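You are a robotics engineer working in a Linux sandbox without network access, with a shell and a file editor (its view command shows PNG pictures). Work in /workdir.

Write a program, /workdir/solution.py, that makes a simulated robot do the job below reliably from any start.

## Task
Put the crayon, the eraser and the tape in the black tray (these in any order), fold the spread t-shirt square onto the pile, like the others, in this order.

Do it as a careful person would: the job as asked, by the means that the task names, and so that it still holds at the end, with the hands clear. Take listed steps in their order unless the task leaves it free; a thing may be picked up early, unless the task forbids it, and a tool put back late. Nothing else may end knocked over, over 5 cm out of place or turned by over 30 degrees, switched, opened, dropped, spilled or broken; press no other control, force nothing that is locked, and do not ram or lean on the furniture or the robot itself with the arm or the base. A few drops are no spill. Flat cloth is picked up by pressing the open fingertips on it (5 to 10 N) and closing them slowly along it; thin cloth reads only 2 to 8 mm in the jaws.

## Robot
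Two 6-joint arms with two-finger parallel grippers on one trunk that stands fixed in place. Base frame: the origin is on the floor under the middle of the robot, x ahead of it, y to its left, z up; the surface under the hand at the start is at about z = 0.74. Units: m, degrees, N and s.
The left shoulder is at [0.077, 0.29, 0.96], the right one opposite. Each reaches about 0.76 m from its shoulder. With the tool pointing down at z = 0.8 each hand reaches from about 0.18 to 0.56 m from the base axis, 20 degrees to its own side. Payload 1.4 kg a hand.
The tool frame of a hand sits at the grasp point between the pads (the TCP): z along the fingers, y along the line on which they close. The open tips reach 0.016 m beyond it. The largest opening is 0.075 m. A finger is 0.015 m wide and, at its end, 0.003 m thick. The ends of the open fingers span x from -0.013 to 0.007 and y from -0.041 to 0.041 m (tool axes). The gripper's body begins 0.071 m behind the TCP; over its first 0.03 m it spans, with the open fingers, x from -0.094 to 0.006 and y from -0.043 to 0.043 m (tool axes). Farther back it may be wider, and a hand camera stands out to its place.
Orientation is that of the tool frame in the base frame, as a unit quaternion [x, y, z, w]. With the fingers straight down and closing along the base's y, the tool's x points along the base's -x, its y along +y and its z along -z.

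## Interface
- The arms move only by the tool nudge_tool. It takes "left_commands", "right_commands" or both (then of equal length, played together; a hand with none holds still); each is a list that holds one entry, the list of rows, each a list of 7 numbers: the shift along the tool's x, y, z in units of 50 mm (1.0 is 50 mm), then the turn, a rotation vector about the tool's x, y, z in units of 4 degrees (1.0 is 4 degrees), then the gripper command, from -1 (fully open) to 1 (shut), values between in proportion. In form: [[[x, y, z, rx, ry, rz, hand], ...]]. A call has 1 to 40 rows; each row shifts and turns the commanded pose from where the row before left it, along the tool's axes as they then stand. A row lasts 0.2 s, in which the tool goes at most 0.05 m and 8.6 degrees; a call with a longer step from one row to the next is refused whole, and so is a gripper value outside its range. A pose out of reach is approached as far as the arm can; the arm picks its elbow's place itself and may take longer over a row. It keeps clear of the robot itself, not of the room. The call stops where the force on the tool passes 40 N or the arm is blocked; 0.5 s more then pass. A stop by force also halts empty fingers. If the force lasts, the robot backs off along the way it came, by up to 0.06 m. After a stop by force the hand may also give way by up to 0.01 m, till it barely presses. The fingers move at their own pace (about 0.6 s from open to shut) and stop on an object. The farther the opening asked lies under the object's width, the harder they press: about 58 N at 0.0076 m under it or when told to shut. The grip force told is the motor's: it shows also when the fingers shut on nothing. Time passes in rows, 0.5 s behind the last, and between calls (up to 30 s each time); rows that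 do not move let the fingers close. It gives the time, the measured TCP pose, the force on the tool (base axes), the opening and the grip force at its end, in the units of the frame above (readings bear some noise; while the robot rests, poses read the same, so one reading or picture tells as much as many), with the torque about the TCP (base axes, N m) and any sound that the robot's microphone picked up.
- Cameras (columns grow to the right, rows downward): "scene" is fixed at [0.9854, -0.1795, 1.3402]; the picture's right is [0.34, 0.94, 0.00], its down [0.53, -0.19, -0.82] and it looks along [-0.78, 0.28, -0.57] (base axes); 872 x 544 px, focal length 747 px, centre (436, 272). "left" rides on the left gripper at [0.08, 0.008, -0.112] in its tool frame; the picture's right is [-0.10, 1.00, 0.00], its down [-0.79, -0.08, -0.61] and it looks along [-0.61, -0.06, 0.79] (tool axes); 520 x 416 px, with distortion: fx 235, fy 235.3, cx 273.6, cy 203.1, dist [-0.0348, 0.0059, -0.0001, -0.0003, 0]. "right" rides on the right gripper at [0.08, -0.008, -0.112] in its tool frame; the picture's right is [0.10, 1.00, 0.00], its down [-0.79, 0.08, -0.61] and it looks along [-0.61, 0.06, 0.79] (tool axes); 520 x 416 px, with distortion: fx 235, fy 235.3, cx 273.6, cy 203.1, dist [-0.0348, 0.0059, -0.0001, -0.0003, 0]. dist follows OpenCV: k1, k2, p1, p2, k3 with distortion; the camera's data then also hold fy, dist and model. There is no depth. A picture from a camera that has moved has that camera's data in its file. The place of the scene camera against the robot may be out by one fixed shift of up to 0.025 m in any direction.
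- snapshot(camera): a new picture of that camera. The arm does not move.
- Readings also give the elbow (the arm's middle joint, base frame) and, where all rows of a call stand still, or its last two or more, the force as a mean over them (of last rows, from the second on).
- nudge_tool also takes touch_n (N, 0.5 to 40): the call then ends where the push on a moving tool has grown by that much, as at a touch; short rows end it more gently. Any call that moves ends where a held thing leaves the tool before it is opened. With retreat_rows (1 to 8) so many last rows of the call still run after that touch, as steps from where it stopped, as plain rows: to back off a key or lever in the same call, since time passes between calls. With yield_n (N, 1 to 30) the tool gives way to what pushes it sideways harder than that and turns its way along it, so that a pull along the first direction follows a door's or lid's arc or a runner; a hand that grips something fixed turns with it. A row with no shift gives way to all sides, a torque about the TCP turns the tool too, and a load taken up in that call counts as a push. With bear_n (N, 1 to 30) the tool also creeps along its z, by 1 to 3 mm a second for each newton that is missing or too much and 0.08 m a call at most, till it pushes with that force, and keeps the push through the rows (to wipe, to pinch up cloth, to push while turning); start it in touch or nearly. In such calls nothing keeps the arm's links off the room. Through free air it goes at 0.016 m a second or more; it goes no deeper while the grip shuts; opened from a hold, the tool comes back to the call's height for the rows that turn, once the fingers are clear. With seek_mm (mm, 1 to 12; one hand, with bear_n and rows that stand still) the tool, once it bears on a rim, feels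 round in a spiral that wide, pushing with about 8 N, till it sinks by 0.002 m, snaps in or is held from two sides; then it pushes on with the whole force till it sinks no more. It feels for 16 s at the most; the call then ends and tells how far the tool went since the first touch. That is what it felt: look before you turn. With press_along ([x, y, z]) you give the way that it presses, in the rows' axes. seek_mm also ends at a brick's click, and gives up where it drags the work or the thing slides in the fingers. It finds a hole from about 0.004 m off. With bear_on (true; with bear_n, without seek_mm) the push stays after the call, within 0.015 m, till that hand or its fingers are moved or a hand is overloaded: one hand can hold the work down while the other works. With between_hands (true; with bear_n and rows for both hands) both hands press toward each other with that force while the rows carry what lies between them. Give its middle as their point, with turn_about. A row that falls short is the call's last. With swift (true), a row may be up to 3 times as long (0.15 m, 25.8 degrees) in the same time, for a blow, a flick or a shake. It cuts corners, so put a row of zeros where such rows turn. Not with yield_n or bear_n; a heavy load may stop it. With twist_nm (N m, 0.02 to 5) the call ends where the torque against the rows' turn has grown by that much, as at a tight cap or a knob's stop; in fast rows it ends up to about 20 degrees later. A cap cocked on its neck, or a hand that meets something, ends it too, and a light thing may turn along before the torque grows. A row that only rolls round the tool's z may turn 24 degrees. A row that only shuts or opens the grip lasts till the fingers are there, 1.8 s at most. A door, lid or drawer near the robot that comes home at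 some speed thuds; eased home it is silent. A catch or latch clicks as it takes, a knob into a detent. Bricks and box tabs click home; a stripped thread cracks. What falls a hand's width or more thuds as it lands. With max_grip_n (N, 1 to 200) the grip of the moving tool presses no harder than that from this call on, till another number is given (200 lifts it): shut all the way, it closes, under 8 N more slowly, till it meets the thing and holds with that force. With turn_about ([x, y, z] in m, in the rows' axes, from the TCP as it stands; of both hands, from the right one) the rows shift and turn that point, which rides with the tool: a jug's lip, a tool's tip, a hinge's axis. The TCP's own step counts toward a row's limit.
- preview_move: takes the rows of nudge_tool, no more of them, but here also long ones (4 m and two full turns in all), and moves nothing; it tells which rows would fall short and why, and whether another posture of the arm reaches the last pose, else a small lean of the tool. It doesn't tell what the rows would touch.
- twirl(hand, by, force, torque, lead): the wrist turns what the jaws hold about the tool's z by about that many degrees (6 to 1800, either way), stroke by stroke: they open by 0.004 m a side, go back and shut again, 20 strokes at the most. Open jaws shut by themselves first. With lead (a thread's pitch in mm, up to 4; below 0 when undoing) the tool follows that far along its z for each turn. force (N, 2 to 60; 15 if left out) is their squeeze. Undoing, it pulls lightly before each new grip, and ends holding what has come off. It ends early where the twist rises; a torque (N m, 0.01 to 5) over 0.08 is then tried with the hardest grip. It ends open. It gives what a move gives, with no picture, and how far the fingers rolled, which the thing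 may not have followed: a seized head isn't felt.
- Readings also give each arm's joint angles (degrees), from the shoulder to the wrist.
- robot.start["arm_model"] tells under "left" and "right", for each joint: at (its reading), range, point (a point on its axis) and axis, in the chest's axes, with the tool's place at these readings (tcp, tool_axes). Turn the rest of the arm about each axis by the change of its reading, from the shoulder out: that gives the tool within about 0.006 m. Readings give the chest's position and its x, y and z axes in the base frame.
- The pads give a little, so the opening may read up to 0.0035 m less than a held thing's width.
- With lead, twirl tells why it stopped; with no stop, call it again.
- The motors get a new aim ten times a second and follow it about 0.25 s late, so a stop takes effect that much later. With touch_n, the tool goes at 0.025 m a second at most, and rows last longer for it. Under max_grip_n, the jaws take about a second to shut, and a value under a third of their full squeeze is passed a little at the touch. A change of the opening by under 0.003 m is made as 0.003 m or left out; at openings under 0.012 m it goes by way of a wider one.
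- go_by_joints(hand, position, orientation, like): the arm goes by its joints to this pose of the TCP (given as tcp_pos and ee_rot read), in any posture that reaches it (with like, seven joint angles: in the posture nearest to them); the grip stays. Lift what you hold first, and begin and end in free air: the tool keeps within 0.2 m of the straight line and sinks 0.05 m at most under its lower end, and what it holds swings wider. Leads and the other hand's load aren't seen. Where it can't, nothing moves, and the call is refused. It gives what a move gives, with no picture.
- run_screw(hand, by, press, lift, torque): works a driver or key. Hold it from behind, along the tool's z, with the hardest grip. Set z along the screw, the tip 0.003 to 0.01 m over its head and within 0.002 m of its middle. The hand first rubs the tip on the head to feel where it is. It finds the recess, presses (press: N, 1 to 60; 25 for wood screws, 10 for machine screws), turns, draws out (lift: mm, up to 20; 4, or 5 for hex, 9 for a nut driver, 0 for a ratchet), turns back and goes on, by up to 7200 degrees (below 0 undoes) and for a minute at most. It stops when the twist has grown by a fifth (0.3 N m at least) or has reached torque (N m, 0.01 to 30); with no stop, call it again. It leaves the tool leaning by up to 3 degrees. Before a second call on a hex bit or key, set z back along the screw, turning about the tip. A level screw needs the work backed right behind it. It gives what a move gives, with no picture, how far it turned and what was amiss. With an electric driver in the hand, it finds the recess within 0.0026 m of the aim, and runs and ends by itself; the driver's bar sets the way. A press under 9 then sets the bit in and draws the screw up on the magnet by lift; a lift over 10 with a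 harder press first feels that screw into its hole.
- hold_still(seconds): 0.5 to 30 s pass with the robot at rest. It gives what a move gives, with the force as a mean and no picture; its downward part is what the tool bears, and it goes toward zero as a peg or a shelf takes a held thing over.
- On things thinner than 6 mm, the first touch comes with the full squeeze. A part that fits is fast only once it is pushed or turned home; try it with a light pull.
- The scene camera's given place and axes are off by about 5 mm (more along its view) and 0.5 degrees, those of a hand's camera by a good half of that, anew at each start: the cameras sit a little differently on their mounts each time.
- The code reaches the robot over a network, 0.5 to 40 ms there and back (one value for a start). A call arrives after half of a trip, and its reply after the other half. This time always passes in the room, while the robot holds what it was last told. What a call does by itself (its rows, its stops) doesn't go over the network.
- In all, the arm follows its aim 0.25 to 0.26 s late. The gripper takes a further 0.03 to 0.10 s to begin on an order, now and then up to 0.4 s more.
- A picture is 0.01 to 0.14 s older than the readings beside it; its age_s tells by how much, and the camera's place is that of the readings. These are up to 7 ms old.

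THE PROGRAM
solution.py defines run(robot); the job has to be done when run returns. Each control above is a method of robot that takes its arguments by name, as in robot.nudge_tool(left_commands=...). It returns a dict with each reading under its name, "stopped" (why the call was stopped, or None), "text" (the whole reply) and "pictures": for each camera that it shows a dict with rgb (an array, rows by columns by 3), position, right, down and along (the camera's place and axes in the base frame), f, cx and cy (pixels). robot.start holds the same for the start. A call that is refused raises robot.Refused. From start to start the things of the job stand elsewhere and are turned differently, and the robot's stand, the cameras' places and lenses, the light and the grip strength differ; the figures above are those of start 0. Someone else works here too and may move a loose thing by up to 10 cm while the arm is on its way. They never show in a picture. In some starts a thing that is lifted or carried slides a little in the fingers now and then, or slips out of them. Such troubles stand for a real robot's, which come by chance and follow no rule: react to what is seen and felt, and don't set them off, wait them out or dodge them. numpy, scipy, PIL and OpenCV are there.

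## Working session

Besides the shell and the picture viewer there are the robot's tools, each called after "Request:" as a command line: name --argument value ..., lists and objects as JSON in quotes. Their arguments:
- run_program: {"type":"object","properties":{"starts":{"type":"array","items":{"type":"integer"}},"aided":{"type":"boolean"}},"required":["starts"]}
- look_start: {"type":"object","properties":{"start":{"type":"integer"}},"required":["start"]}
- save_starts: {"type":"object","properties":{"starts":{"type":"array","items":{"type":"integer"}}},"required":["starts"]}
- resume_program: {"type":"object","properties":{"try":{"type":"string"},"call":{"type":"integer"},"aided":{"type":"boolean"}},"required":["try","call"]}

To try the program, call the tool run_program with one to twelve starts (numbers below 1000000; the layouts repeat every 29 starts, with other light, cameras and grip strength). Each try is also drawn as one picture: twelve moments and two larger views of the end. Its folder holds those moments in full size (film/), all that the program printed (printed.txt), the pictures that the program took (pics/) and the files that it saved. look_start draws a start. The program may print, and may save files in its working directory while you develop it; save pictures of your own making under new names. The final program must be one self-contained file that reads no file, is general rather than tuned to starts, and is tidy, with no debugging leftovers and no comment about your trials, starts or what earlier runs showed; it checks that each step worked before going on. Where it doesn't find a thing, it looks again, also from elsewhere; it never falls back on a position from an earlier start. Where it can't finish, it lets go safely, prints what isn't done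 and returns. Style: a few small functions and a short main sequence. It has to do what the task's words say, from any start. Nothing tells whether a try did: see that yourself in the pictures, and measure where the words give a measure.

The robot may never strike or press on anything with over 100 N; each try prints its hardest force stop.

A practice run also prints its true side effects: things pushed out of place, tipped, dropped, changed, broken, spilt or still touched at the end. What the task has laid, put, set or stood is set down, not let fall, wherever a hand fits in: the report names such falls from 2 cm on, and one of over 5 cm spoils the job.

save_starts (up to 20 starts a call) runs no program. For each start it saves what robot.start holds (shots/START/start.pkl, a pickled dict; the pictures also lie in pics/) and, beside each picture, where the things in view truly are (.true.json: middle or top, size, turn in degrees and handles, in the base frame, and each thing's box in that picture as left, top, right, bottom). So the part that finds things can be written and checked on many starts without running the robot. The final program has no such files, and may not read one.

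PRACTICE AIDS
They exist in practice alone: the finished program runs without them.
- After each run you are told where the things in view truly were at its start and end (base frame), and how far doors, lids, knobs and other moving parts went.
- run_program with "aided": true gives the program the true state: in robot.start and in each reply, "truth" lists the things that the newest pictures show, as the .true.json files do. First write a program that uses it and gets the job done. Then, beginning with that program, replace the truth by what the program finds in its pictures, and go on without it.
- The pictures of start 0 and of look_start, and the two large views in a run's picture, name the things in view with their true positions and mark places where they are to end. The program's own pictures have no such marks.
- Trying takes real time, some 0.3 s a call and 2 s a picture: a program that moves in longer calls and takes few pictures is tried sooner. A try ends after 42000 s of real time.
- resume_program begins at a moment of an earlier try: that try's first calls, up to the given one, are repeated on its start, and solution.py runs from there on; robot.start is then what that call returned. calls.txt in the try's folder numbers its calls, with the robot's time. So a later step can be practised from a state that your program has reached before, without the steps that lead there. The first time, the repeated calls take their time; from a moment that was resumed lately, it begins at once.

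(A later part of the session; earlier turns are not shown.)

```bash
cd /workdir; sed -n 1,400p solution.py
```

```text
"""Puts the crayon, the eraser and the tape in the black tray, then folds the t-shirt onto its pile."""
import re
from collections import namedtuple

import cv2
import numpy as np
from scipy.spatial.transform import Rotation as Rot

TABLE = 0.74
TIP = 0.012                                   # from the TCP to the middle of the fingertips
OPEN = 0.075
SHOULDER = {"left": np.array([0.06, 0.30]), "right": np.array([0.06, -0.30])}
BEAM = 0.145                                  # near the table, the hands have to stay ahead of the robot's beam
BOTH = tuple(SHOULDER)
UP = np.array([0.0, 0.0, 1.0])


class Failed(Exception):
    """A step could not be done."""


# ---------------------------------------------------------------- geometry

def heading(deg):
    return np.array([np.cos(np.radians(deg)), np.sin(np.radians(deg))])


def angle_of(v):
    return np.degrees(np.arctan2(v[1], v[0]))


def wrapped(deg, period=360):
    return (deg + period / 2) % period - period / 2


def turned(xy, deg):
    return np.asarray(xy) @ np.array([heading(deg), heading(deg + 90)])


def at(xy, z):
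    return np.array([xy[0], xy[1], z])


def tool(yaw=0.0, pitch=0.0, roll=0.0, spin=0.0):
    """Fingers down. Pitch swings the tips along the yaw's heading, roll to its left; spin is about the fingers."""
    down = Rot.from_quat([0, 1, 0, 0]) * Rot.from_euler("z", spin, degrees=True)
    return Rot.from_euler("ZYX", [yaw, -pitch, roll], degrees=True) * down


def reachable(hand, tip, turns):
    """For each tool orientation: can the arm put its fingertips at tip, with its joints clear of their ends?"""
    axes = turns.as_matrix().reshape(-1, 3, 3)
    x, z = axes[:, :, 0], axes[:, :, 2]
    wrist = tip - (0.1665 + TIP) * z - 0.044 * x
    out = wrist[:, :2] - SHOULDER[hand]
    radius = np.linalg.norm(out, axis=1)
    out = np.c_[out / radius[:, None], np.zeros(len(out))]
    pitch = np.arctan2((z * out).sum(1), z[:, 2]) % (2 * np.pi)
    r, h = radius - 0.02 - 0.074 * np.sin(pitch), wrist[:, 2] - 0.96 - 0.074 * np.cos(pitch)
    bend = np.arccos(np.clip((r * r + h * h - 0.264 ** 2 - 0.2523 ** 2) / (2 * 0.264 * 0.2523), -1, 1))
    upper = np.arctan2(r, h) - np.arctan2(0.2523 * np.sin(bend), 0.264 + 0.2523 * np.cos(bend))
    wrist_pitch = np.degrees(pitch - upper - bend) - 13.8
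    level = np.cos(pitch)[:, None] * out - np.sin(pitch)[:, None] * UP
    wrist_roll = np.degrees(np.arctan2((np.cross(level, x) * z).sum(1), (level * x).sum(1)))
    wrist_yaw = np.degrees(np.arcsin(np.clip((np.cross(UP, out) * z).sum(1), -1, 1)))
    return ((bend > np.radians(22)) & (bend < np.radians(155)) & (np.abs(wrist_pitch) < 84)
            & (np.abs(wrist_yaw) < 80) & (np.abs(wrist_roll) < 116))


def leaned(hand, tip, turn, most=90):
    """The orientation, leaned just as far as the arm needs, or None."""
    if reachable(hand, tip, turn)[0]:
        return turn
    steps = np.arange(-most, most + 1, 1 if most < 30 else 2)
    leans = np.array([[a, b, 0] for a in steps for b in steps])
    turns = Rot.from_rotvec(leans[np.argsort(np.linalg.norm(leans, axis=1))], degrees=True) * turn
    good = np.flatnonzero(reachable(hand, tip, turns))
    return turns[int(good[0])] if len(good) else None


def facing(hand, point, distance, yaw=0.0):
    """The most upright pose, jaws open and camera ahead of the beam, whose fingers point at the point from afar."""
    point = np.maximum(point, [BEAM + 0.1, -1, 0])
    for pitch in range(0, 70, 3):
        tip = point - distance * tool(yaw, pitch).apply(UP)
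        if reachable(hand, tip, tool(yaw, pitch))[0]:
            return tip, tool(yaw, pitch), OPEN
    return point + distance * UP, tool(yaw), OPEN


def way_round(hand, tip, start, goal):
    """The rotation vector between two orientations that keeps the camera from passing the wrist's blocked far side."""
    twist = (goal * start.inv()).as_rotvec()
    angle, halfway = np.linalg.norm(twist), Rot.from_rotvec(twist / 2) * start
    blocked = angle > np.radians(120) and halfway.apply([1, 0, 0])[:2] @ (tip[:2] - SHOULDER[hand]) > 0
    return twist * (1 - 2 * np.pi / angle) if blocked else twist


def straight_rows(starts, goals, step):
    """As few equal rows as keep every hand's steps short enough, each leaned into the arm's reach."""
    count = 1
    for most in (20,) * 4 + (0,) * 20:
        paths, worst = {}, 0
        for hand, (tip1, turn1, gap1) in goals.items():
            tip0, turn0, gap0 = starts[hand]
            twist = way_round(hand, (tip0 + tip1) / 2, turn0, turn1)
            rows = [starts[hand]]
            for t in np.arange(1, count + 1) / count:
                tip = tip0 + t * (tip1 - tip0)
                turn = Rot.from_rotvec(t * twist) * turn0
                turn = leaned(hand, tip, turn, most) or turn
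                worst = max(worst, np.linalg.norm(tip - rows[-1][0]) / step,
                            np.degrees((turn * rows[-1][1].inv()).magnitude()) / 8.3)
                rows.append((tip, turn, gap0 + t * (gap1 - gap0)))
            paths[hand] = rows[1:]
        if worst <= 1:
            return paths
        count = int(np.ceil(count * (worst if count == 1 else min(worst, 1.25))))


# ---------------------------------------------------------------- moving

class Arms:
    """Both arms, steered by the poses of their fingertips in the base frame."""

    def __init__(self, robot):
        self.robot, self.now = robot, robot.start
        self.aim = {hand: self.pose(hand) for hand in BOTH}
        self.gap = {hand: min(OPEN, self.opening(hand)) for hand in BOTH}

    def pose(self, hand):
        turn = Rot.from_quat(self.now[hand + "_ee_rot"])
        return np.array(self.now[hand + "_tcp_pos"]) + TIP * turn.apply(UP), turn

    def tip(self, hand):
        return self.pose(hand)[0]

    def opening(self, hand):
        return self.now[hand + "_opening"]

    def fell_short(self):
        return "out of reach" in self.now["text"]

    def look(self, hand):
        """A smoothed picture from the hand's camera, black where the hand hides the view."""
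        self.now = self.robot.hold_still(seconds=0.5)
        picture = self.robot.snapshot(camera=hand)["pictures"][hand]
        return without_hand(picture, *self.pose(hand), self.opening(hand))

    def play(self, paths, **options):
        """Runs up to 40 rows of (tip, turn, gap) for each hand. Tells how many of them ran, or None after a stop."""
        commands = {}
        for hand, path in paths.items():
            rows = []
            for tip, turn, gap in path[:40]:
                old_tip, old = self.aim[hand]
                shift = old.inv().apply(tip - old_tip - TIP * (turn.apply(UP) - old.apply(UP)))
                twist = (old.inv() * turn).as_rotvec(degrees=True)
                rows.append([*(shift / 0.05).tolist(), *(twist / 4).tolist(), round(1 - 2 * gap / OPEN, 4)])
                self.aim[hand], self.gap[hand] = (tip, turn), gap
            commands[hand + "_commands"] = [rows]
        self.now = self.robot.nudge_tool(**commands, **options)
        short = re.search(r"out of reach[^\n]*?row (\d+)", self.now["text"])
        for hand in paths:
            if short or self.now["stopped"]:
                self.aim[hand] = self.pose(hand)
            elif np.linalg.norm(self.tip(hand) - self.aim[hand][0]) > 0.005:
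                self.aim[hand] = (self.tip(hand), self.aim[hand][1])
        return None if self.now["stopped"] else int(short.group(1)) if short else len(rows)

    def move(self, *keys, step=0.045, **options):
        """Goes straight from key to key, each a {hand: (tip, turn) or (tip, turn, gap)}. False after a stop."""
        for _ in range(4):
            last = {hand: (*self.aim[hand], self.gap[hand]) for hand in keys[0]}
            paths = {hand: [] for hand in last}
            for key in keys:
                goals = {hand: (np.array(tip), leaned(hand, np.array(tip), turn) or turn, (*gap, last[hand][2])[0])
                         for hand, (tip, turn, *gap) in key.items()}
                for hand, rows in straight_rows(last, goals, step).items():
                    paths[hand] += rows
                    last[hand] = rows[-1]
            done = self.play(paths, **options)
            if done is None:
                return False
            keys = [dict(zip(paths, rows)) for rows in zip(*paths.values())][done:]
            if not keys:
                break
        return True

    def shift(self, hands, by, **options):
        return self.move({hand: (self.aim[hand][0] + by, self.aim[hand][1]) for hand in hands}, **options)

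    def lower(self, hand, z):
        """Goes down to that height or onto what is there, and tells how far above it the tips are.

        The joints' friction can feel like a touch, so only a second stop at the same height counts.
        """
        goal = (at(self.aim[hand][0], z), self.aim[hand][1])
        stops = []
        while len(stops) < 5 and not self.move({hand: goal}, step=0.01, touch_n=8):
            stops.append(self.tip(hand)[2])
            if stops[-1] < z + 0.005 or len(stops) > 1 and stops[-2] - stops[-1] < 0.004:
                break
        return self.tip(hand)[2] - z

    def jaws(self, hands, gap, **options):
        self.play({hand: [(*self.aim[hand], gap)] for hand in hands}, **options)


# ---------------------------------------------------------------- seeing

CELL = 0.002
Shape = namedtuple("Shape", "outlines z height band colour")
Place = namedtuple("Place", "xy yaw score")


def project(picture, points):
    """Pixel columns and rows of points in the base frame; -1 where they lie out of view."""
    rays = points - picture["position"]
    depth = np.maximum(rays @ picture["along"], 1e-3)
    x, y = rays @ picture["right"] / depth, rays @ picture["down"] / depth
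    r2 = np.minimum(x * x + y * y, 4)
    scale = 1 + picture["dist"][0] * r2 + picture["dist"][1] * r2 * r2
    u, v = picture["f"] * x * scale + picture["cx"], picture["fy"] * y * scale + picture["cy"]
    return np.where(r2 < 4, u, -1).astype("f4"), np.where(r2 < 4, v, -1).astype("f4")


def without_hand(picture, tip, turn, gap):
    rgb = np.maximum(cv2.GaussianBlur(picture["rgb"], (0, 0), 0.8), 1)
    sections = ((0.007, (-0.015, 0.01), (-0.003, 0.007)), (-0.074, (-0.06, 0.012), (-0.004, 0.036)))
    finger = np.array([(x, gap / 2 + y, z) for z, xs, ys in sections for x in xs for y in ys])
    body = np.array([(0.014, y, z) for y in (-0.06, 0.06) for z in (-0.07, -0.085)])
    for part in (finger, finger * [1, -1, 1], body):
        pixels = np.column_stack(project(picture, tip + turn.apply(part))).astype(int)
        cv2.fillConvexPoly(rgb, cv2.convexHull(pixels), 0)
    rgb[pixels[:, 1].min() + 30:] = 0
    return dict(picture, rgb=rgb)


def top_view(picture, middle, yaw, along, across, z):
    """The picture's colours on a level grid: its rows go along the yaw's heading, its columns to the left of it."""
    xy = middle + turned(np.stack(np.meshgrid(along, across, indexing="ij"), -1), yaw)
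    points = np.dstack([xy, np.full(xy.shape[:2], z)])
    return cv2.remap(picture["rgb"], *project(picture, points), cv2.INTER_NEAREST)


def tinted(red_over_green, green_over_blue):
    """A test for the colours whose two log ratios lie within these bounds."""
    def test(rgb):
        r, g, b = np.moveaxis(np.log(rgb + 3.0), -1, 0)
        return ((red_over_green[0] < r - g) & (r - g < red_over_green[1])
                & (green_over_blue[0] < g - b) & (g - b < green_over_blue[1]))
    return test


def dark(rgb):
    light = rgb.sum(-1, dtype=float) + 1
    plain = np.percentile(light[light > 1], 70) if (light > 1).any() else 1
    return np.clip((np.log(plain / light) - 0.3) / 0.4, 0, 1)


def glaring(channel):
    return channel > 246


def pink(rgb):
    patches = tinted((0.2, 0.66), (-0.3, 0.17))(rgb) | glaring(rgb[..., 0]) & tinted((0.035, 0.66), (-0.3, 0.06))(rgb)
    return cv2.morphologyEx((patches & (dark(rgb) < 1)).astype("u1"), cv2.MORPH_OPEN, np.ones((3, 3)))


def orange(rgb):
    return tinted((0.36, 1), (0.36, 2))(rgb) | glaring(rgb[..., 0]) & tinted((0.22, 1), (0.28, 2))(rgb)


def yellow_and_cream(rgb):
    narrow_and_bright = cv2.morphologyEx(rgb[..., 0], cv2.MORPH_TOPHAT, np.ones((17, 17))) > 20
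    cream = (tinted((-0.1, 0.17), (0.06, 3))(rgb) | glaring(rgb[..., 1])) & narrow_and_bright
    return np.maximum(0.65 * cream, tinted((-0.1, 0.36), (0.85, 3))(rgb))


def box(length, width, middle=(0, 0)):
    return np.array([[1, 1], [1, -1], [-1, -1], [-1, 1]]) * [length / 2, width / 2] + middle


def mirrored(half):
    return np.vstack([half, np.multiply(half, [1, -1])[::-1]])


def fit(picture, shape, near, radius, yaws, window=None, seen=0.7):
    """The place within radius of near where the shape's colour best fills its outline and ends there.

    Only the outline within window of the shape's origin counts, and that share of it has to be in view.
    """
    smear = shape.height * (near - picture["position"][:2]) / (picture["position"][2] - shape.z)
    size = np.linalg.norm(np.vstack(shape.outlines), axis=1).max() + np.linalg.norm(smear) / 2 + shape.band
    half = int((window or size) / CELL) + 1
    offsets = np.arange(-int(radius / CELL), int(radius / CELL) + 1) * CELL
    axis = np.arange(-half - len(offsets) // 2, half + len(offsets) // 2 + 1) * CELL
    rgb = top_view(picture, near, 0, axis, axis, shape.z)
    visible = rgb.any(-1).astype("f4")
    colour = shape.colour(rgb).astype("f4") * visible
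    brush = cv2.getStructuringElement(cv2.MORPH_ELLIPSE, (2 * round(shape.band / CELL) + 1,) * 2)
    best = Place(near, 0, 0)
    for yaw in yaws:
        inside = np.zeros((2 * half + 1,) * 2, "u1")
        for outline in shape.outlines:
            for offset in np.linspace(-smear / 2, smear / 2, 5):
                corners = 16 * ((turned(outline, yaw) + offset)[:, ::-1] / CELL + half)
                cv2.fillPoly(inside, [corners.round().astype("i4")], 1, shift=4)
        score = -0.02 * np.hypot(offsets[:, None], offsets) / radius
        for sign, band in ((1, inside - cv2.erode(inside, brush)), (-1, cv2.dilate(inside, brush) - inside)):
            cover, filled = (cv2.matchTemplate(image, band.astype("f4"), cv2.TM_CCORR) for image in (visible, colour))
            score += np.where(cover > seen * band.sum(), sign * filled / np.maximum(cover, 1), -1)
        row, column = np.unravel_index(score.argmax(), score.shape)
        if score[row, column] > best.score:
            best = Place(near + offsets[[row, column]], float(yaw), score[row, column])
    return best


# ---------------------------------------------------------------- the small things

Item = namedtuple("Item", "shape yaws length width slot")
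Grasp = namedtuple("Grasp", "yaw pitch back")
RING = np.array([0.0235 * heading(deg) for deg in range(0, 360, 15)])
ITEMS = {
    "tape": Item(Shape([RING], TABLE + 0.01, 0.019, 0.008, tinted((0.6, 3), (-0.4, 0.36))),
                 [0], 0.047, 0.047, (-0.04, 0.008)),
    "eraser": Item(Shape([box(0.044, 0.023)], TABLE + 0.009, 0.014, 0.01, pink),
                   range(0, 180, 5), 0.045, 0.024, (0.03, 0.018)),
    "crayon": Item(Shape([box(0.075, 0.016)], TABLE + 0.009, 0.014, 0.008, yellow_and_cream),
                   range(0, 180, 5), 0.075, 0.016, (0.024, -0.022)),
}
TRAY = Shape([box(0.16, 0.11)], TABLE + 0.016, 0.022, 0.016, dark)
TRAY_INSIDE = np.array([0.075, 0.05])
CARRY = TABLE + 0.054                         # the fingertips' height with a thing just clear of the tray's rim
LOOKOUTS = np.array([(0.4, 0.15), (0.56, 0.18), (0.26, 0.12), (0.45, 0), (0.45, 0.33), (0.72, 0.12), (0.3, -0.08)])


def search(arms, hand, name, shape, yaws, lookouts, least, distance=0.22, **options):
    """Looks at one spot after another till the hand's camera shows the thing clearly; else takes a fair match."""
    places = []
    for xy in lookouts:
        arms.move({hand: facing(hand, at(xy, TABLE), distance)})
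        picture = arms.look(hand)
        rough = fit(picture, shape, xy, 0.2, yaws, **options)
        places.append(fit(picture, shape, rough.xy, 0.02, yaws, **options))
        if places[-1].score > least:
            break
    best = max(places, key=lambda place: place.score)
    if best.score < 0.7 * least:
        raise Failed(f"the {name} was not found")
    return best


def slot_in(tray, item):
    yaw = wrapped(tray.yaw, 180)
    return tray.xy + turned(item.slot, yaw), yaw


def lies_in(tray, item, place):
    outline = turned(np.vstack(item.shape.outlines), place.yaw) + place.xy
    return bool((np.abs(turned(outline - tray.xy, -tray.yaw)) < TRAY_INSIDE + 0.005).all())


def clutter(picture, xy, yaw, gap):
    """The share of the ground under the open fingers that is not bare table."""
    across = np.outer([-1, 1], gap / 2 + np.arange(0, 0.012, CELL)).ravel()
    rgb = top_view(picture, xy, yaw, np.arange(-0.012, 0.013, CELL), across, TABLE + 0.004)
    return 1 - tinted((-1, 0.15), (-1, 0.25))(rgb).mean()


def plan_grasp(picture, item, place, tray, aimed):
    """The most upright grasp, close to the one aimed at, that also reaches the thing's slot in the tray, or None."""
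    slot, slot_yaw = slot_in(tray, item)
    wanted = aimed.yaw if aimed else angle_of(place.xy - SHOULDER["left"])
    plans = []
    for yaw in place.yaw + np.arange(0, 360, 15 if len(item.yaws) == 1 else 180):
        cost = abs(wrapped(yaw - wanted)) / 6 + 100 * clutter(picture, place.xy, yaw, item.width + 0.02)
        for back in {0, max(0, (item.length - item.width) / 2 - 0.004)}:
            for pitch in sorted(range(-30, 44, 2), key=abs):
                outline = tool(yaw, pitch).apply([(0.08, 0, -0.156), (0, 0.08, -0.1), (0, -0.08, -0.1)])
                if place.xy[0] + outline[:, 0].min() > BEAM + 0.02 and all(
                        reachable("left", at(xy - (back - 0.004) * heading(deg), z), tool(deg, pitch))[0]
                        for xy, deg in ((place.xy, yaw), (slot, slot_yaw)) for z in (TABLE + 0.008, CARRY)):
                    plans.append((cost + abs(pitch) + 3 * max(0, pitch - 30) + 600 * back, Grasp(yaw, pitch, back)))
                    break
    return min(plans)[1] if plans else None


def draw_in(arms, item, xy, tray):
    """Takes a thing at the edge of the arm's reach by its near end and draws it closer, the camera off the tray."""
    outward = angle_of(xy - SHOULDER["left"])
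    yaw = outward + 20 * np.sign(wrapped(angle_of(tray.xy - SHOULDER["left"]) - outward))
    turn, gap = tool(yaw, 44), min(OPEN, item.width + 0.04)
    while not reachable("left", at(xy, TABLE + 0.016), turn)[0]:
        xy = xy - 0.004 * heading(outward)
    arms.move({"left": (at(xy, TABLE + 0.05), turn, gap)})
    arms.lower("left", TABLE + 0.005)
    arms.jaws(["left"], 0, max_grip_n=15)
    arms.move({"left": (at(xy - 0.1 * heading(yaw), arms.tip("left")[2] + 0.004), turn)}, step=0.015)
```

```bash
cd /workdir; sed -n 400,800p solution.py
```

```text
    arms.move({"left": (at(xy - 0.1 * heading(yaw), arms.tip("left")[2] + 0.004), turn)}, step=0.015)
    arms.lower("left", TABLE + 0.009)
    arms.jaws(["left"], gap)
    arms.shift(["left"], 0.06 * UP)


def rake(arms, xy):
    """Puts the shut fingertips on a thing too close to the robot to be gripped, and slides it to easier reach."""
    way = heading(angle_of(LOOKOUTS[0] - xy))
    while (turn := leaned("left", at(xy, TABLE + 0.012), tool(), most=38)) is None:
        xy = xy + 0.005 * way
    arms.move({"left": (at(xy, TABLE + 0.04), turn, 0)})
    arms.lower("left", TABLE + 0.016)
    arms.shift(["left"], at(0.07 * way, 0), step=0.008, bear_n=3, press_along=turn.inv().apply(-UP).tolist())
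    arms.move({"left": (arms.tip("left") + 0.05 * UP, turn)})


def bring_into_reach(arms, item, xy, tray):
    if np.linalg.norm(xy - SHOULDER["left"]) > 0.58:
        draw_in(arms, item, xy, tray)
    else:
        rake(arms, xy)


def pick_up(arms, item, place, tray):
    """Closes in on the thing by the hand's camera and lifts it. Gives the grasp, or None if the hand is empty."""
    gap, grasp = min(OPEN, item.width + 0.024), None
    pose = facing("left", at(place.xy, TABLE + 0.008), 0.11)
    for _ in range(4):
        arms.move({"left": pose})
        picture = arms.look("left")
        last, place = place, fit(picture, item.shape, place.xy, 0.06, item.yaws)
        if place.score < 0.3:
            return None
        aimed, grasp = grasp, plan_grasp(picture, item, place, tray, grasp)
        if grasp is None:
            return bring_into_reach(arms, item, place.xy, tray)
        tip, turn = place.xy - grasp.back * heading(grasp.yaw), tool(grasp.yaw, grasp.pitch)
        if aimed and np.linalg.norm(place.xy - last.xy) < 0.012 and abs(wrapped(grasp.yaw - aimed.yaw)) < 20:
            break
        pose = at(tip, TABLE + 0.012) - 0.032 * turn.apply(UP), turn, OPEN
    arms.move({"left": (at(tip, TABLE + 0.036), turn, gap)})
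    aside = np.linalg.norm(arms.tip("left")[:2] - tip) > 0.012
    if not aside and arms.lower("left", TABLE + 0.009) < 0.008:
        arms.jaws(["left"], 0, max_grip_n=15)
    elif aside or arms.fell_short():
        arms.shift(["left"], 0.025 * UP)
        return bring_into_reach(arms, item, place.xy, tray)
    if abs(arms.opening("left") - item.width) > 0.007:
        arms.jaws(["left"], gap)
    arms.move({"left": (at(tip, CARRY), turn)}, step=0.025)
    return grasp if abs(arms.opening("left") - item.width) <= 0.007 else None


def set_down(arms, item, tray, grasp):
    """Carries the thing low to the tray, takes a last look at the rim, lowers it till it stands and lets go."""
    def carry(xy, yaw):
        tip, turn = arms.aim["left"]
        if tip[2] < CARRY - 0.005:
            arms.move({"left": (at(tip, CARRY), turn)})
        arms.move({"left": (at(xy, CARRY), tool(yaw, grasp.pitch))}, step=0.03)
        return arms.opening("left") > item.width - 0.007

    for _ in range(3):
        yaw = wrapped(tray.yaw, 180)
        if not carry(tray.xy - 0.045 * heading(yaw), yaw):
            break
        picture, last = arms.look("left"), tray
        fits = (fit(picture, TRAY, tray.xy, 0.12, tray.yaw + np.arange(-by, by + 1, 2), seen=0.4) for by in (4, 30))
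        tray = next((place for place in fits if place.score > 0.55), last)
        if np.linalg.norm(tray.xy - last.xy) < 0.02:
            slot, yaw = slot_in(tray, item)
            if not carry(slot - grasp.back * heading(yaw), yaw) or arms.lower("left", TABLE + 0.009) < 0.014:
                break
    if arms.opening("left") > item.width - 0.007:
        arms.lower("left", TABLE + 0.009)
    arms.jaws(["left"], item.width + 0.008)
    arms.shift(["left"], 0.06 * UP, step=0.02)


def find_tray(arms, lookouts):
    """The tray's place, taken from right above it, and the picture that shows it."""
    for _ in range(3):
        tray = search(arms, "left", "tray", TRAY, range(0, 180, 4), lookouts, 0.58)
        arms.move({"left": facing("left", at(tray.xy, TABLE), 0.2, wrapped(tray.yaw, 180) / 2)})
        picture = arms.look("left")
        tray = fit(picture, TRAY, tray.xy, 0.06, range(0, 180, 2))
        if tray.score > 0.58:
            return tray, picture
    raise Failed("the tray was not found")


def fill_tray(arms):
    """Fetches things till one look at the tray shows all three inside."""
    lookouts = LOOKOUTS
    for _ in range(10):
        tray, picture = find_tray(arms, lookouts)
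        lookouts = [tray.xy, *LOOKOUTS]
        places = {name: fit(picture, item.shape, tray.xy, 0.08, item.yaws, seen=0.5) for name, item in ITEMS.items()}
        missing = [name for name, place in places.items()
                   if place.score < 0.3 or not lies_in(tray, ITEMS[name], place)]
        if not missing:
            return tray
        item = ITEMS[missing[0]]
        place = search(arms, "left", missing[0], item.shape, item.yaws, LOOKOUTS, 0.4, seen=0.85)
        grasp = pick_up(arms, item, place, tray)
        if grasp:
            set_down(arms, item, tray, grasp)
    raise Failed(" and ".join(missing) + " could not be put in the tray")


# ---------------------------------------------------------------- the t-shirt

SHIRT = mirrored([(0, 0.182), (0.296, 0.182), (0.285, 0.222), (0.387, 0.275), (0.463, 0.151), (0.492, 0.069),
                  (0.505, 0.06), (0.484, 0.02)])                 # up from the hem, and to the left of the middle
NECK = SHIRT[7] * [1, 0]
HEM_GRIP = np.array([0.025, 0.097])           # on the left fold line
SPAN = 0.427                                  # from there to the grip at the shoulder
WAIST = 0.234                                 # from the hem to the cross fold
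INSET = 0.043                                 # from the strip's edges to the grips on that fold
PINCH_ROLLS = (-36, 9)                        # leans that keep the wrists apart, left and right
CARRY_ROLLS = (-42, 22)
SKEW = -5                                     # turns the line of these grips, so that the halves hang straight
PILE_SIZE = np.array([0.244, 0.215])
PILE_TOP = TABLE + 0.041
PILE_OUTLINE = mirrored([(-0.112, 0.094), (-0.02, 0.106), (0.08, 0.106), (0.104, 0.09)])
PILE = Shape([PILE_OUTLINE], PILE_TOP - 0.005, 0, 0.015, orange)
SIDE = {"left": 1, "right": -1}
# Paths of the hands: (to the left of their end point, above the table, left hand's roll) and (ahead, above the pile).
ZIGZAG = [(-0.04, 0.385, -50), (-0.05, 0.355, -50), (-0.12, 0.28, -50), (-0.181, 0.207, -60), (-0.156, 0.171, -50),
          (-0.095, 0.105, -45), (-0.055, 0.052, -30), (-0.033, 0.03, -30), (0, 0.019, -30)]
DRAPE = [(0.228, 0.283), (0.208, 0.228), (0.11, 0.13), (0.035, 0.05), (0, 0.02)]


def flat(outline, height=0.004):
    return Shape([outline], TABLE + height, 0, 0.02, orange)


def home_in(arms, hand, name, shape, place, pose, window=None):
    """Hovers at pose(place) and corrects the place by the hand's camera till the two agree."""
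    for _ in range(4):
        arms.move({hand: pose(place)})
        last, place = place, fit(arms.look(hand), shape, place.xy, 0.08, place.yaw + np.arange(-10, 11), window, 0.3)
        if place.score > 0.45 and np.linalg.norm(place.xy - last.xy) < 0.025:
            return place
    raise Failed(f"the {name} was not found")


def pinch(arms, hand, xy, turn, gap, thickness):
    """Presses the open fingertips on the cloth and closes them along it till they hold a fold that thick.

    Gives by how much the arm's readings overstate the fingertips' height.
    """
    for force in (6, 8, 10):
        arms.move({hand: (at(xy, TABLE + 0.03), turn, gap)}, {hand: (at(xy, TABLE + 0.003), turn)}, step=0.015)
        tip, turn = arms.aim[hand]
        arms.play({hand: [(tip, turn, gap)] * 4 + [(tip, turn, 0)]}, max_grip_n=40, bear_n=force,
                  press_along=turn.inv().apply(-UP).tolist())
        if (thickness if force < 10 else 0.001) < arms.opening(hand) < 0.016:
            return arms.tip(hand)[2] - (TABLE + 0.007)
        gap = min(OPEN, gap + 0.01)
        arms.jaws([hand], gap)
    raise Failed("the t-shirt could not be pinched up")


def carry_cloth(arms, keys, step):
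    if not arms.move(*keys, step=step) or min(arms.opening(hand) for hand in keys[0]) < 0.001:
        raise Failed("the t-shirt was lost on the way")


def let_go(arms, hands):
    arms.jaws(hands, min(OPEN, 0.025 + max(arms.opening(hand) for hand in hands)))
    arms.move({hand: (arms.aim[hand][0] - 0.04 * arms.aim[hand][1].apply(UP) + 0.03 * UP, arms.aim[hand][1])
               for hand in hands}, step=0.03)


def outreach(tip, yaw):
    """The right hand's pose, pitched forward as far as it needs, and high enough for its camera to clear the table."""
    for pitch in range(20, 72):
        turn = tool(yaw + 14, pitch)
        tip = at(tip, max(tip[2], TABLE + 0.032 - turn.apply([0.08, 0, -0.124])[2]))
        if reachable("right", tip - 0.005 * UP, turn)[0]:
            break
    return tip, turn


def grip_side(arms):
    """Pinches the hem and, once the shirt is drawn into reach, the shoulder. Gives where the hem's grip lay."""
    shape = flat(SHIRT - HEM_GRIP)
    lookouts = np.array([(0.24, 0), (0.24, 0.15), (0.24, -0.12), (0.36, 0)])
    hem = search(arms, "left", "t-shirt", shape, range(-30, 31, 3), lookouts, 0.6, window=0.2, seen=0.4)
    hem = home_in(arms, "left", "hem", shape, hem,
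                  lambda place: (np.maximum(at(place.xy, TABLE + 0.06), (BEAM + 0.11, -1, 0)), tool(place.yaw)), 0.13)
    offsets = {"left": pinch(arms, "left", hem.xy, tool(hem.yaw), 0.033, 0.001)}
    drawn = np.array([0.208, max(-0.125, hem.xy[1] + 0.3 * max(0, hem.xy[0] - 0.21)), TABLE + 0.048])
    carry_cloth(arms, [{"left": (drawn, tool(0, -12, -22))}], 0.03)
    held = arms.tip("left")[:2]
    lookouts = held + turned(NECK - HEM_GRIP + [(0, 0), (0, -0.06), (0, 0.06)], hem.yaw)
    neck = search(arms, "right", "collar", flat(SHIRT - NECK), hem.yaw + np.arange(-16, 17, 2), lookouts, 0.6,
                  distance=0.06, window=0.12, seen=0.4)
    xy = held + (SPAN - 0.008) * heading(angle_of(neck.xy + HEM_GRIP[1] * heading(neck.yaw + 90) - held))
    offsets["right"] = min(0.008, pinch(arms, "right", xy, outreach(at(xy, TABLE), hem.yaw)[1], 0.033, 0.001))
    return hem.xy, offsets


def fold_sides(arms, start, yaw, offsets):
    """Hangs the shirt from its left fold line and lays it down in a zigzag, so that both sides come to lie under."""
    keys = []
    for aside, height, roll in ZIGZAG:
        hem, rise = start + aside * heading(yaw + 90), min(1, height / 0.15)
        left = at(hem, TABLE + height + offsets["left"] - 0.012 * rise)
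        right = at(hem + SPAN * heading(yaw), TABLE + height + offsets["right"] * (1 + 0.7 * rise) - 0.009 * rise)
        keys.append({"left": (left, tool(yaw, -12, roll)), "right": outreach(right, yaw)})
    for part, step in ((keys[:1], 0.035), (keys[1:4], 0.03), (keys[4:], 0.03)):
        carry_cloth(arms, part, step)
    let_go(arms, BOTH)


def measure_pile(arms, pile):
    """Corrects the pile's place by a close look at its two right corners."""
    def over(place):
        return np.maximum(at(place.xy, PILE_TOP + 0.03), (BEAM + 0.13, -1, 0)), tool(-90), OPEN

    spots, found = np.array([(0.085, -0.12), (-0.06, -0.12)]), []
    for spot in spots:
        shape = PILE._replace(outlines=[PILE_OUTLINE - spot])
        seen = home_in(arms, "right", "pile", shape, pile._replace(xy=pile.xy + turned(spot, pile.yaw)), over, 0.08)
        pile = seen._replace(xy=seen.xy - turned(spot, seen.yaw))
        found.append(seen.xy)
    yaw = angle_of(found[0] - found[1])
    return Place(np.mean(found - turned(spots, yaw), axis=0), yaw, pile.score)


def survey_pile(arms, pile):
    """The finished pile's place, seen from above. It scores 1 if all its cloth is one rectangle of the right size."""
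    arms.move({"right": (at(pile.xy - (0.08, 0), 1.02), tool(0, 8), 0)})
    axis = np.arange(-0.25, 0.25, CELL)
    rgb = top_view(arms.look("right"), pile.xy, 0, axis, axis, PILE_TOP + 0.012)
    outlines = cv2.findContours(orange(rgb).astype("u1"), cv2.RETR_EXTERNAL, cv2.CHAIN_APPROX_SIMPLE)[0]
    if not outlines:
        raise Failed("the pile was not found")
    cloth = cv2.convexHull(max(outlines, key=cv2.contourArea))
    middle, sides, _ = cv2.minAreaRect(cloth)
    size = np.sort(sides)[::-1] * CELL
    neat = np.abs(size - PILE_SIZE).max() < 0.035 and cv2.contourArea(cloth) > 0.8 * np.prod(sides)
    return Place(pile.xy + axis[0] + CELL * np.flip(middle), 0, float(neat))


def slide_pile(arms, pile, goal, locate, added=0.0):
    """Slides the pile sideways with the right hand's fingertips just off the table, and locates it anew.

    Added is what the new shirt adds to the pile's size.
    """
    def behind(xy, gap, z):
        xy = xy - (0, way * (PILE_SIZE[1] / 2 + gap))
        outward = angle_of(xy - SHOULDER["right"])
        return {"right": (at(xy, z), tool(np.clip(-92 * way, outward - 112, outward + 112), 4 * way), OPEN)}

    above = PILE_TOP + 2 * added + 0.05
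    for gap in added + np.array([0.029, 0.034, 0.039, 0.044]):
        way = np.sign(goal[1] - pile.xy[1])
        arms.move({"right": (at(pile.xy, above), tool())}, behind(pile.xy, gap, above))
        arms.move(behind(pile.xy, gap, TABLE + 0.045), step=0.02)
        arms.lower("right", TABLE - 0.005)
        z = arms.tip("right")[2] + 0.009
        if z < TABLE + 0.032:
            low = min(z, TABLE + 0.015)
            arms.move(behind(pile.xy, gap, z), behind(pile.xy, 0, z), behind(goal, -0.002, low), step=0.02)
            pile = Place(arms.tip("right")[:2] + (0, way * PILE_SIZE[1] / 2), 0, 0)
        arms.move(behind(pile.xy, gap, z), behind(pile.xy, gap, above), {"right": (at(pile.xy, above), tool())})
        pile = locate(arms, pile)
        if abs(goal[1] - pile.xy[1]) < 0.02 + 1.5 * added:
            return pile
    raise Failed("the pile could not be slid")


def fold_hands(middle, yaw, span, z, pitch, rolls=CARRY_ROLLS, skew=0):
    """Both hands on a fold line across the strip, their jaws closing along the strip."""
    return {hand: (at(middle + SIDE[hand] * span / 2 * heading(yaw + skew + 90), z), tool(yaw, pitch, roll, spin))
            for hand, roll, spin in zip(BOTH, rolls, (90, 84))}


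def least_pitch(middle, yaw, span, z):
    for pitch in range(0, 85, 2):
        if all(reachable(hand, *pose)[0] for hand, pose in fold_hands(middle, yaw, span, z, pitch).items()):
            break
    return pitch


def grip_waist(arms, middle, yaw):
    """Pinches all layers of the strip near both of its edges. Gives the grips' middle and distance."""
    hover = fold_hands(middle, yaw, 0.145, TABLE + 0.06, 0, PINCH_ROLLS)
    arms.move({hand: (tip + 0.05 * UP, turn, OPEN) for hand, (tip, turn) in hover.items()}, hover)
    edges = []
    for hand in BOTH:
        near = middle + SIDE[hand] * 0.1 * heading(yaw + 90)
        edge = fit(arms.look(hand), flat(box(0.3, 0.1, (0, -0.05 * SIDE[hand])), 0.012), near, 0.04, [yaw], 0.05, 0.3)
        if edge.score < 0.5:
            raise Failed("the t-shirt's sides did not fold under")
        edges.append((edge.xy - middle) @ heading(yaw + 90))
    middle, span = middle + np.mean(edges) * heading(yaw + 90), (edges[0] - edges[1]) / 2 + HEM_GRIP[1] - 2 * INSET
    for hand, (tip, turn) in fold_hands(middle, yaw, span, TABLE, 0, PINCH_ROLLS, SKEW).items():
        pinch(arms, hand, tip[:2], turn, 0.06, 0.004)
    return middle, span + 0.006


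def fold_onto(arms, middle, yaw, span, pile):
    """Lifts the strip by its waist and drapes it over the pile from the far edge on, with the collar on top."""
    end = pile.xy - (PILE_SIZE[0] / 2 - 0.018) * heading(pile.yaw)
    last = np.clip((end[0] - 0.232) * 700, 0, 35)             # the hands' last pitch, as far as the beam allows
    end[0] = max(end[0] - 0.012 * np.sin(np.radians(last)), BEAM + 0.08)
    z = PILE_TOP + DRAPE[0][1]
    first = least_pitch(end + DRAPE[0][0] * heading(pile.yaw), pile.yaw, span, z)
    keys = [fold_hands(middle, yaw, span, TABLE + 0.05, 0, PINCH_ROLLS, SKEW),
            fold_hands(middle, yaw, span, z, max(25, least_pitch(middle, yaw, span, z)))]
    keys += [fold_hands(end + ahead * heading(pile.yaw), pile.yaw, span, PILE_TOP + height,
                        np.interp(ahead, (0, DRAPE[1][0]), (last, first))) for ahead, height in DRAPE]
    for part, step in ((keys[:2], 0.035), (keys[2:3], 0.03), (keys[3:], 0.025)):
        carry_cloth(arms, part, step)
    arms.move({hand: (at(tip, arms.tip(hand)[2]), turn) for hand, (tip, turn) in keys[-1].items()})
    let_go(arms, BOTH)


def fold_shirt(arms):
    """Folds the sides under, slides the pile into both arms' reach, folds the shirt onto it and slides it back."""
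    hem, offsets = grip_side(arms)
    start = np.array([max(0.215, hem[0] - 0.04), min(0.075, hem[1] + 0.2)])
    yaw = np.degrees(np.arcsin((0.03 - start[1]) / SPAN))
    fold_sides(arms, start, yaw, offsets)
    arms.move({"left": (at(start, 0.95), tool(), OPEN)})
    lookouts = hem + np.array([(0.06, -0.41), (0.1, -0.5), (0.1, -0.3)])
    home = measure_pile(arms, search(arms, "right", "pile", PILE, range(-30, 31, 3), lookouts, 0.5, seen=0.5))
    pile = slide_pile(arms, home, np.array([home.xy[0], -0.2 - PILE_SIZE[1] / 2]), measure_pile)
    middle, span = grip_waist(arms, start + turned((WAIST - HEM_GRIP[0], -0.085), yaw), yaw)
    fold_onto(arms, middle, yaw, span, pile._replace(yaw=np.clip(pile.yaw, -8, 8)))
    arms.move({"left": (at(start, 0.95), tool(), OPEN)})
    if not slide_pile(arms, pile, home.xy, survey_pile, added=0.02).score:
        raise Failed("it lies on the pile, but not square")


# ---------------------------------------------------------------- the job

PARKED = {"left": (np.array([0.33, 0.25, 0.97]), tool(), OPEN),
          "right": (np.array([0.33, -0.45, 0.97]), tool(-20), OPEN)}


def clear_hands(arms):
    """Lowers what the hands still hold, lets go of it and draws them up and back."""
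    holding = [hand for hand in BOTH if arms.gap[hand] < arms.opening(hand) - 0.001]
    if holding:
        arms.move({hand: (at(arms.tip(hand), TABLE + 0.012), arms.aim[hand][1]) for hand in holding},
                  step=0.02, touch_n=12)
        let_go(arms, holding)
    arms.move({hand: (at(arms.tip(hand), PARKED[hand][0][2]), arms.aim[hand][1]) for hand in BOTH}, PARKED)


def run(robot):
    arms = Arms(robot)
    steps = [(fill_tray, "putting the crayon, the eraser and the tape in the tray"),
             (fold_shirt, "folding the t-shirt neatly onto the pile")]
    try:
        arms.move({"right": PARKED["right"]})
        while steps:
            steps[0][0](arms)
            steps.pop(0)
    except (Failed, robot.Refused) as trouble:
        print(f"Not done: {'; '.join(words for _, words in steps)} ({trouble})")
    clear_hands(arms)
```

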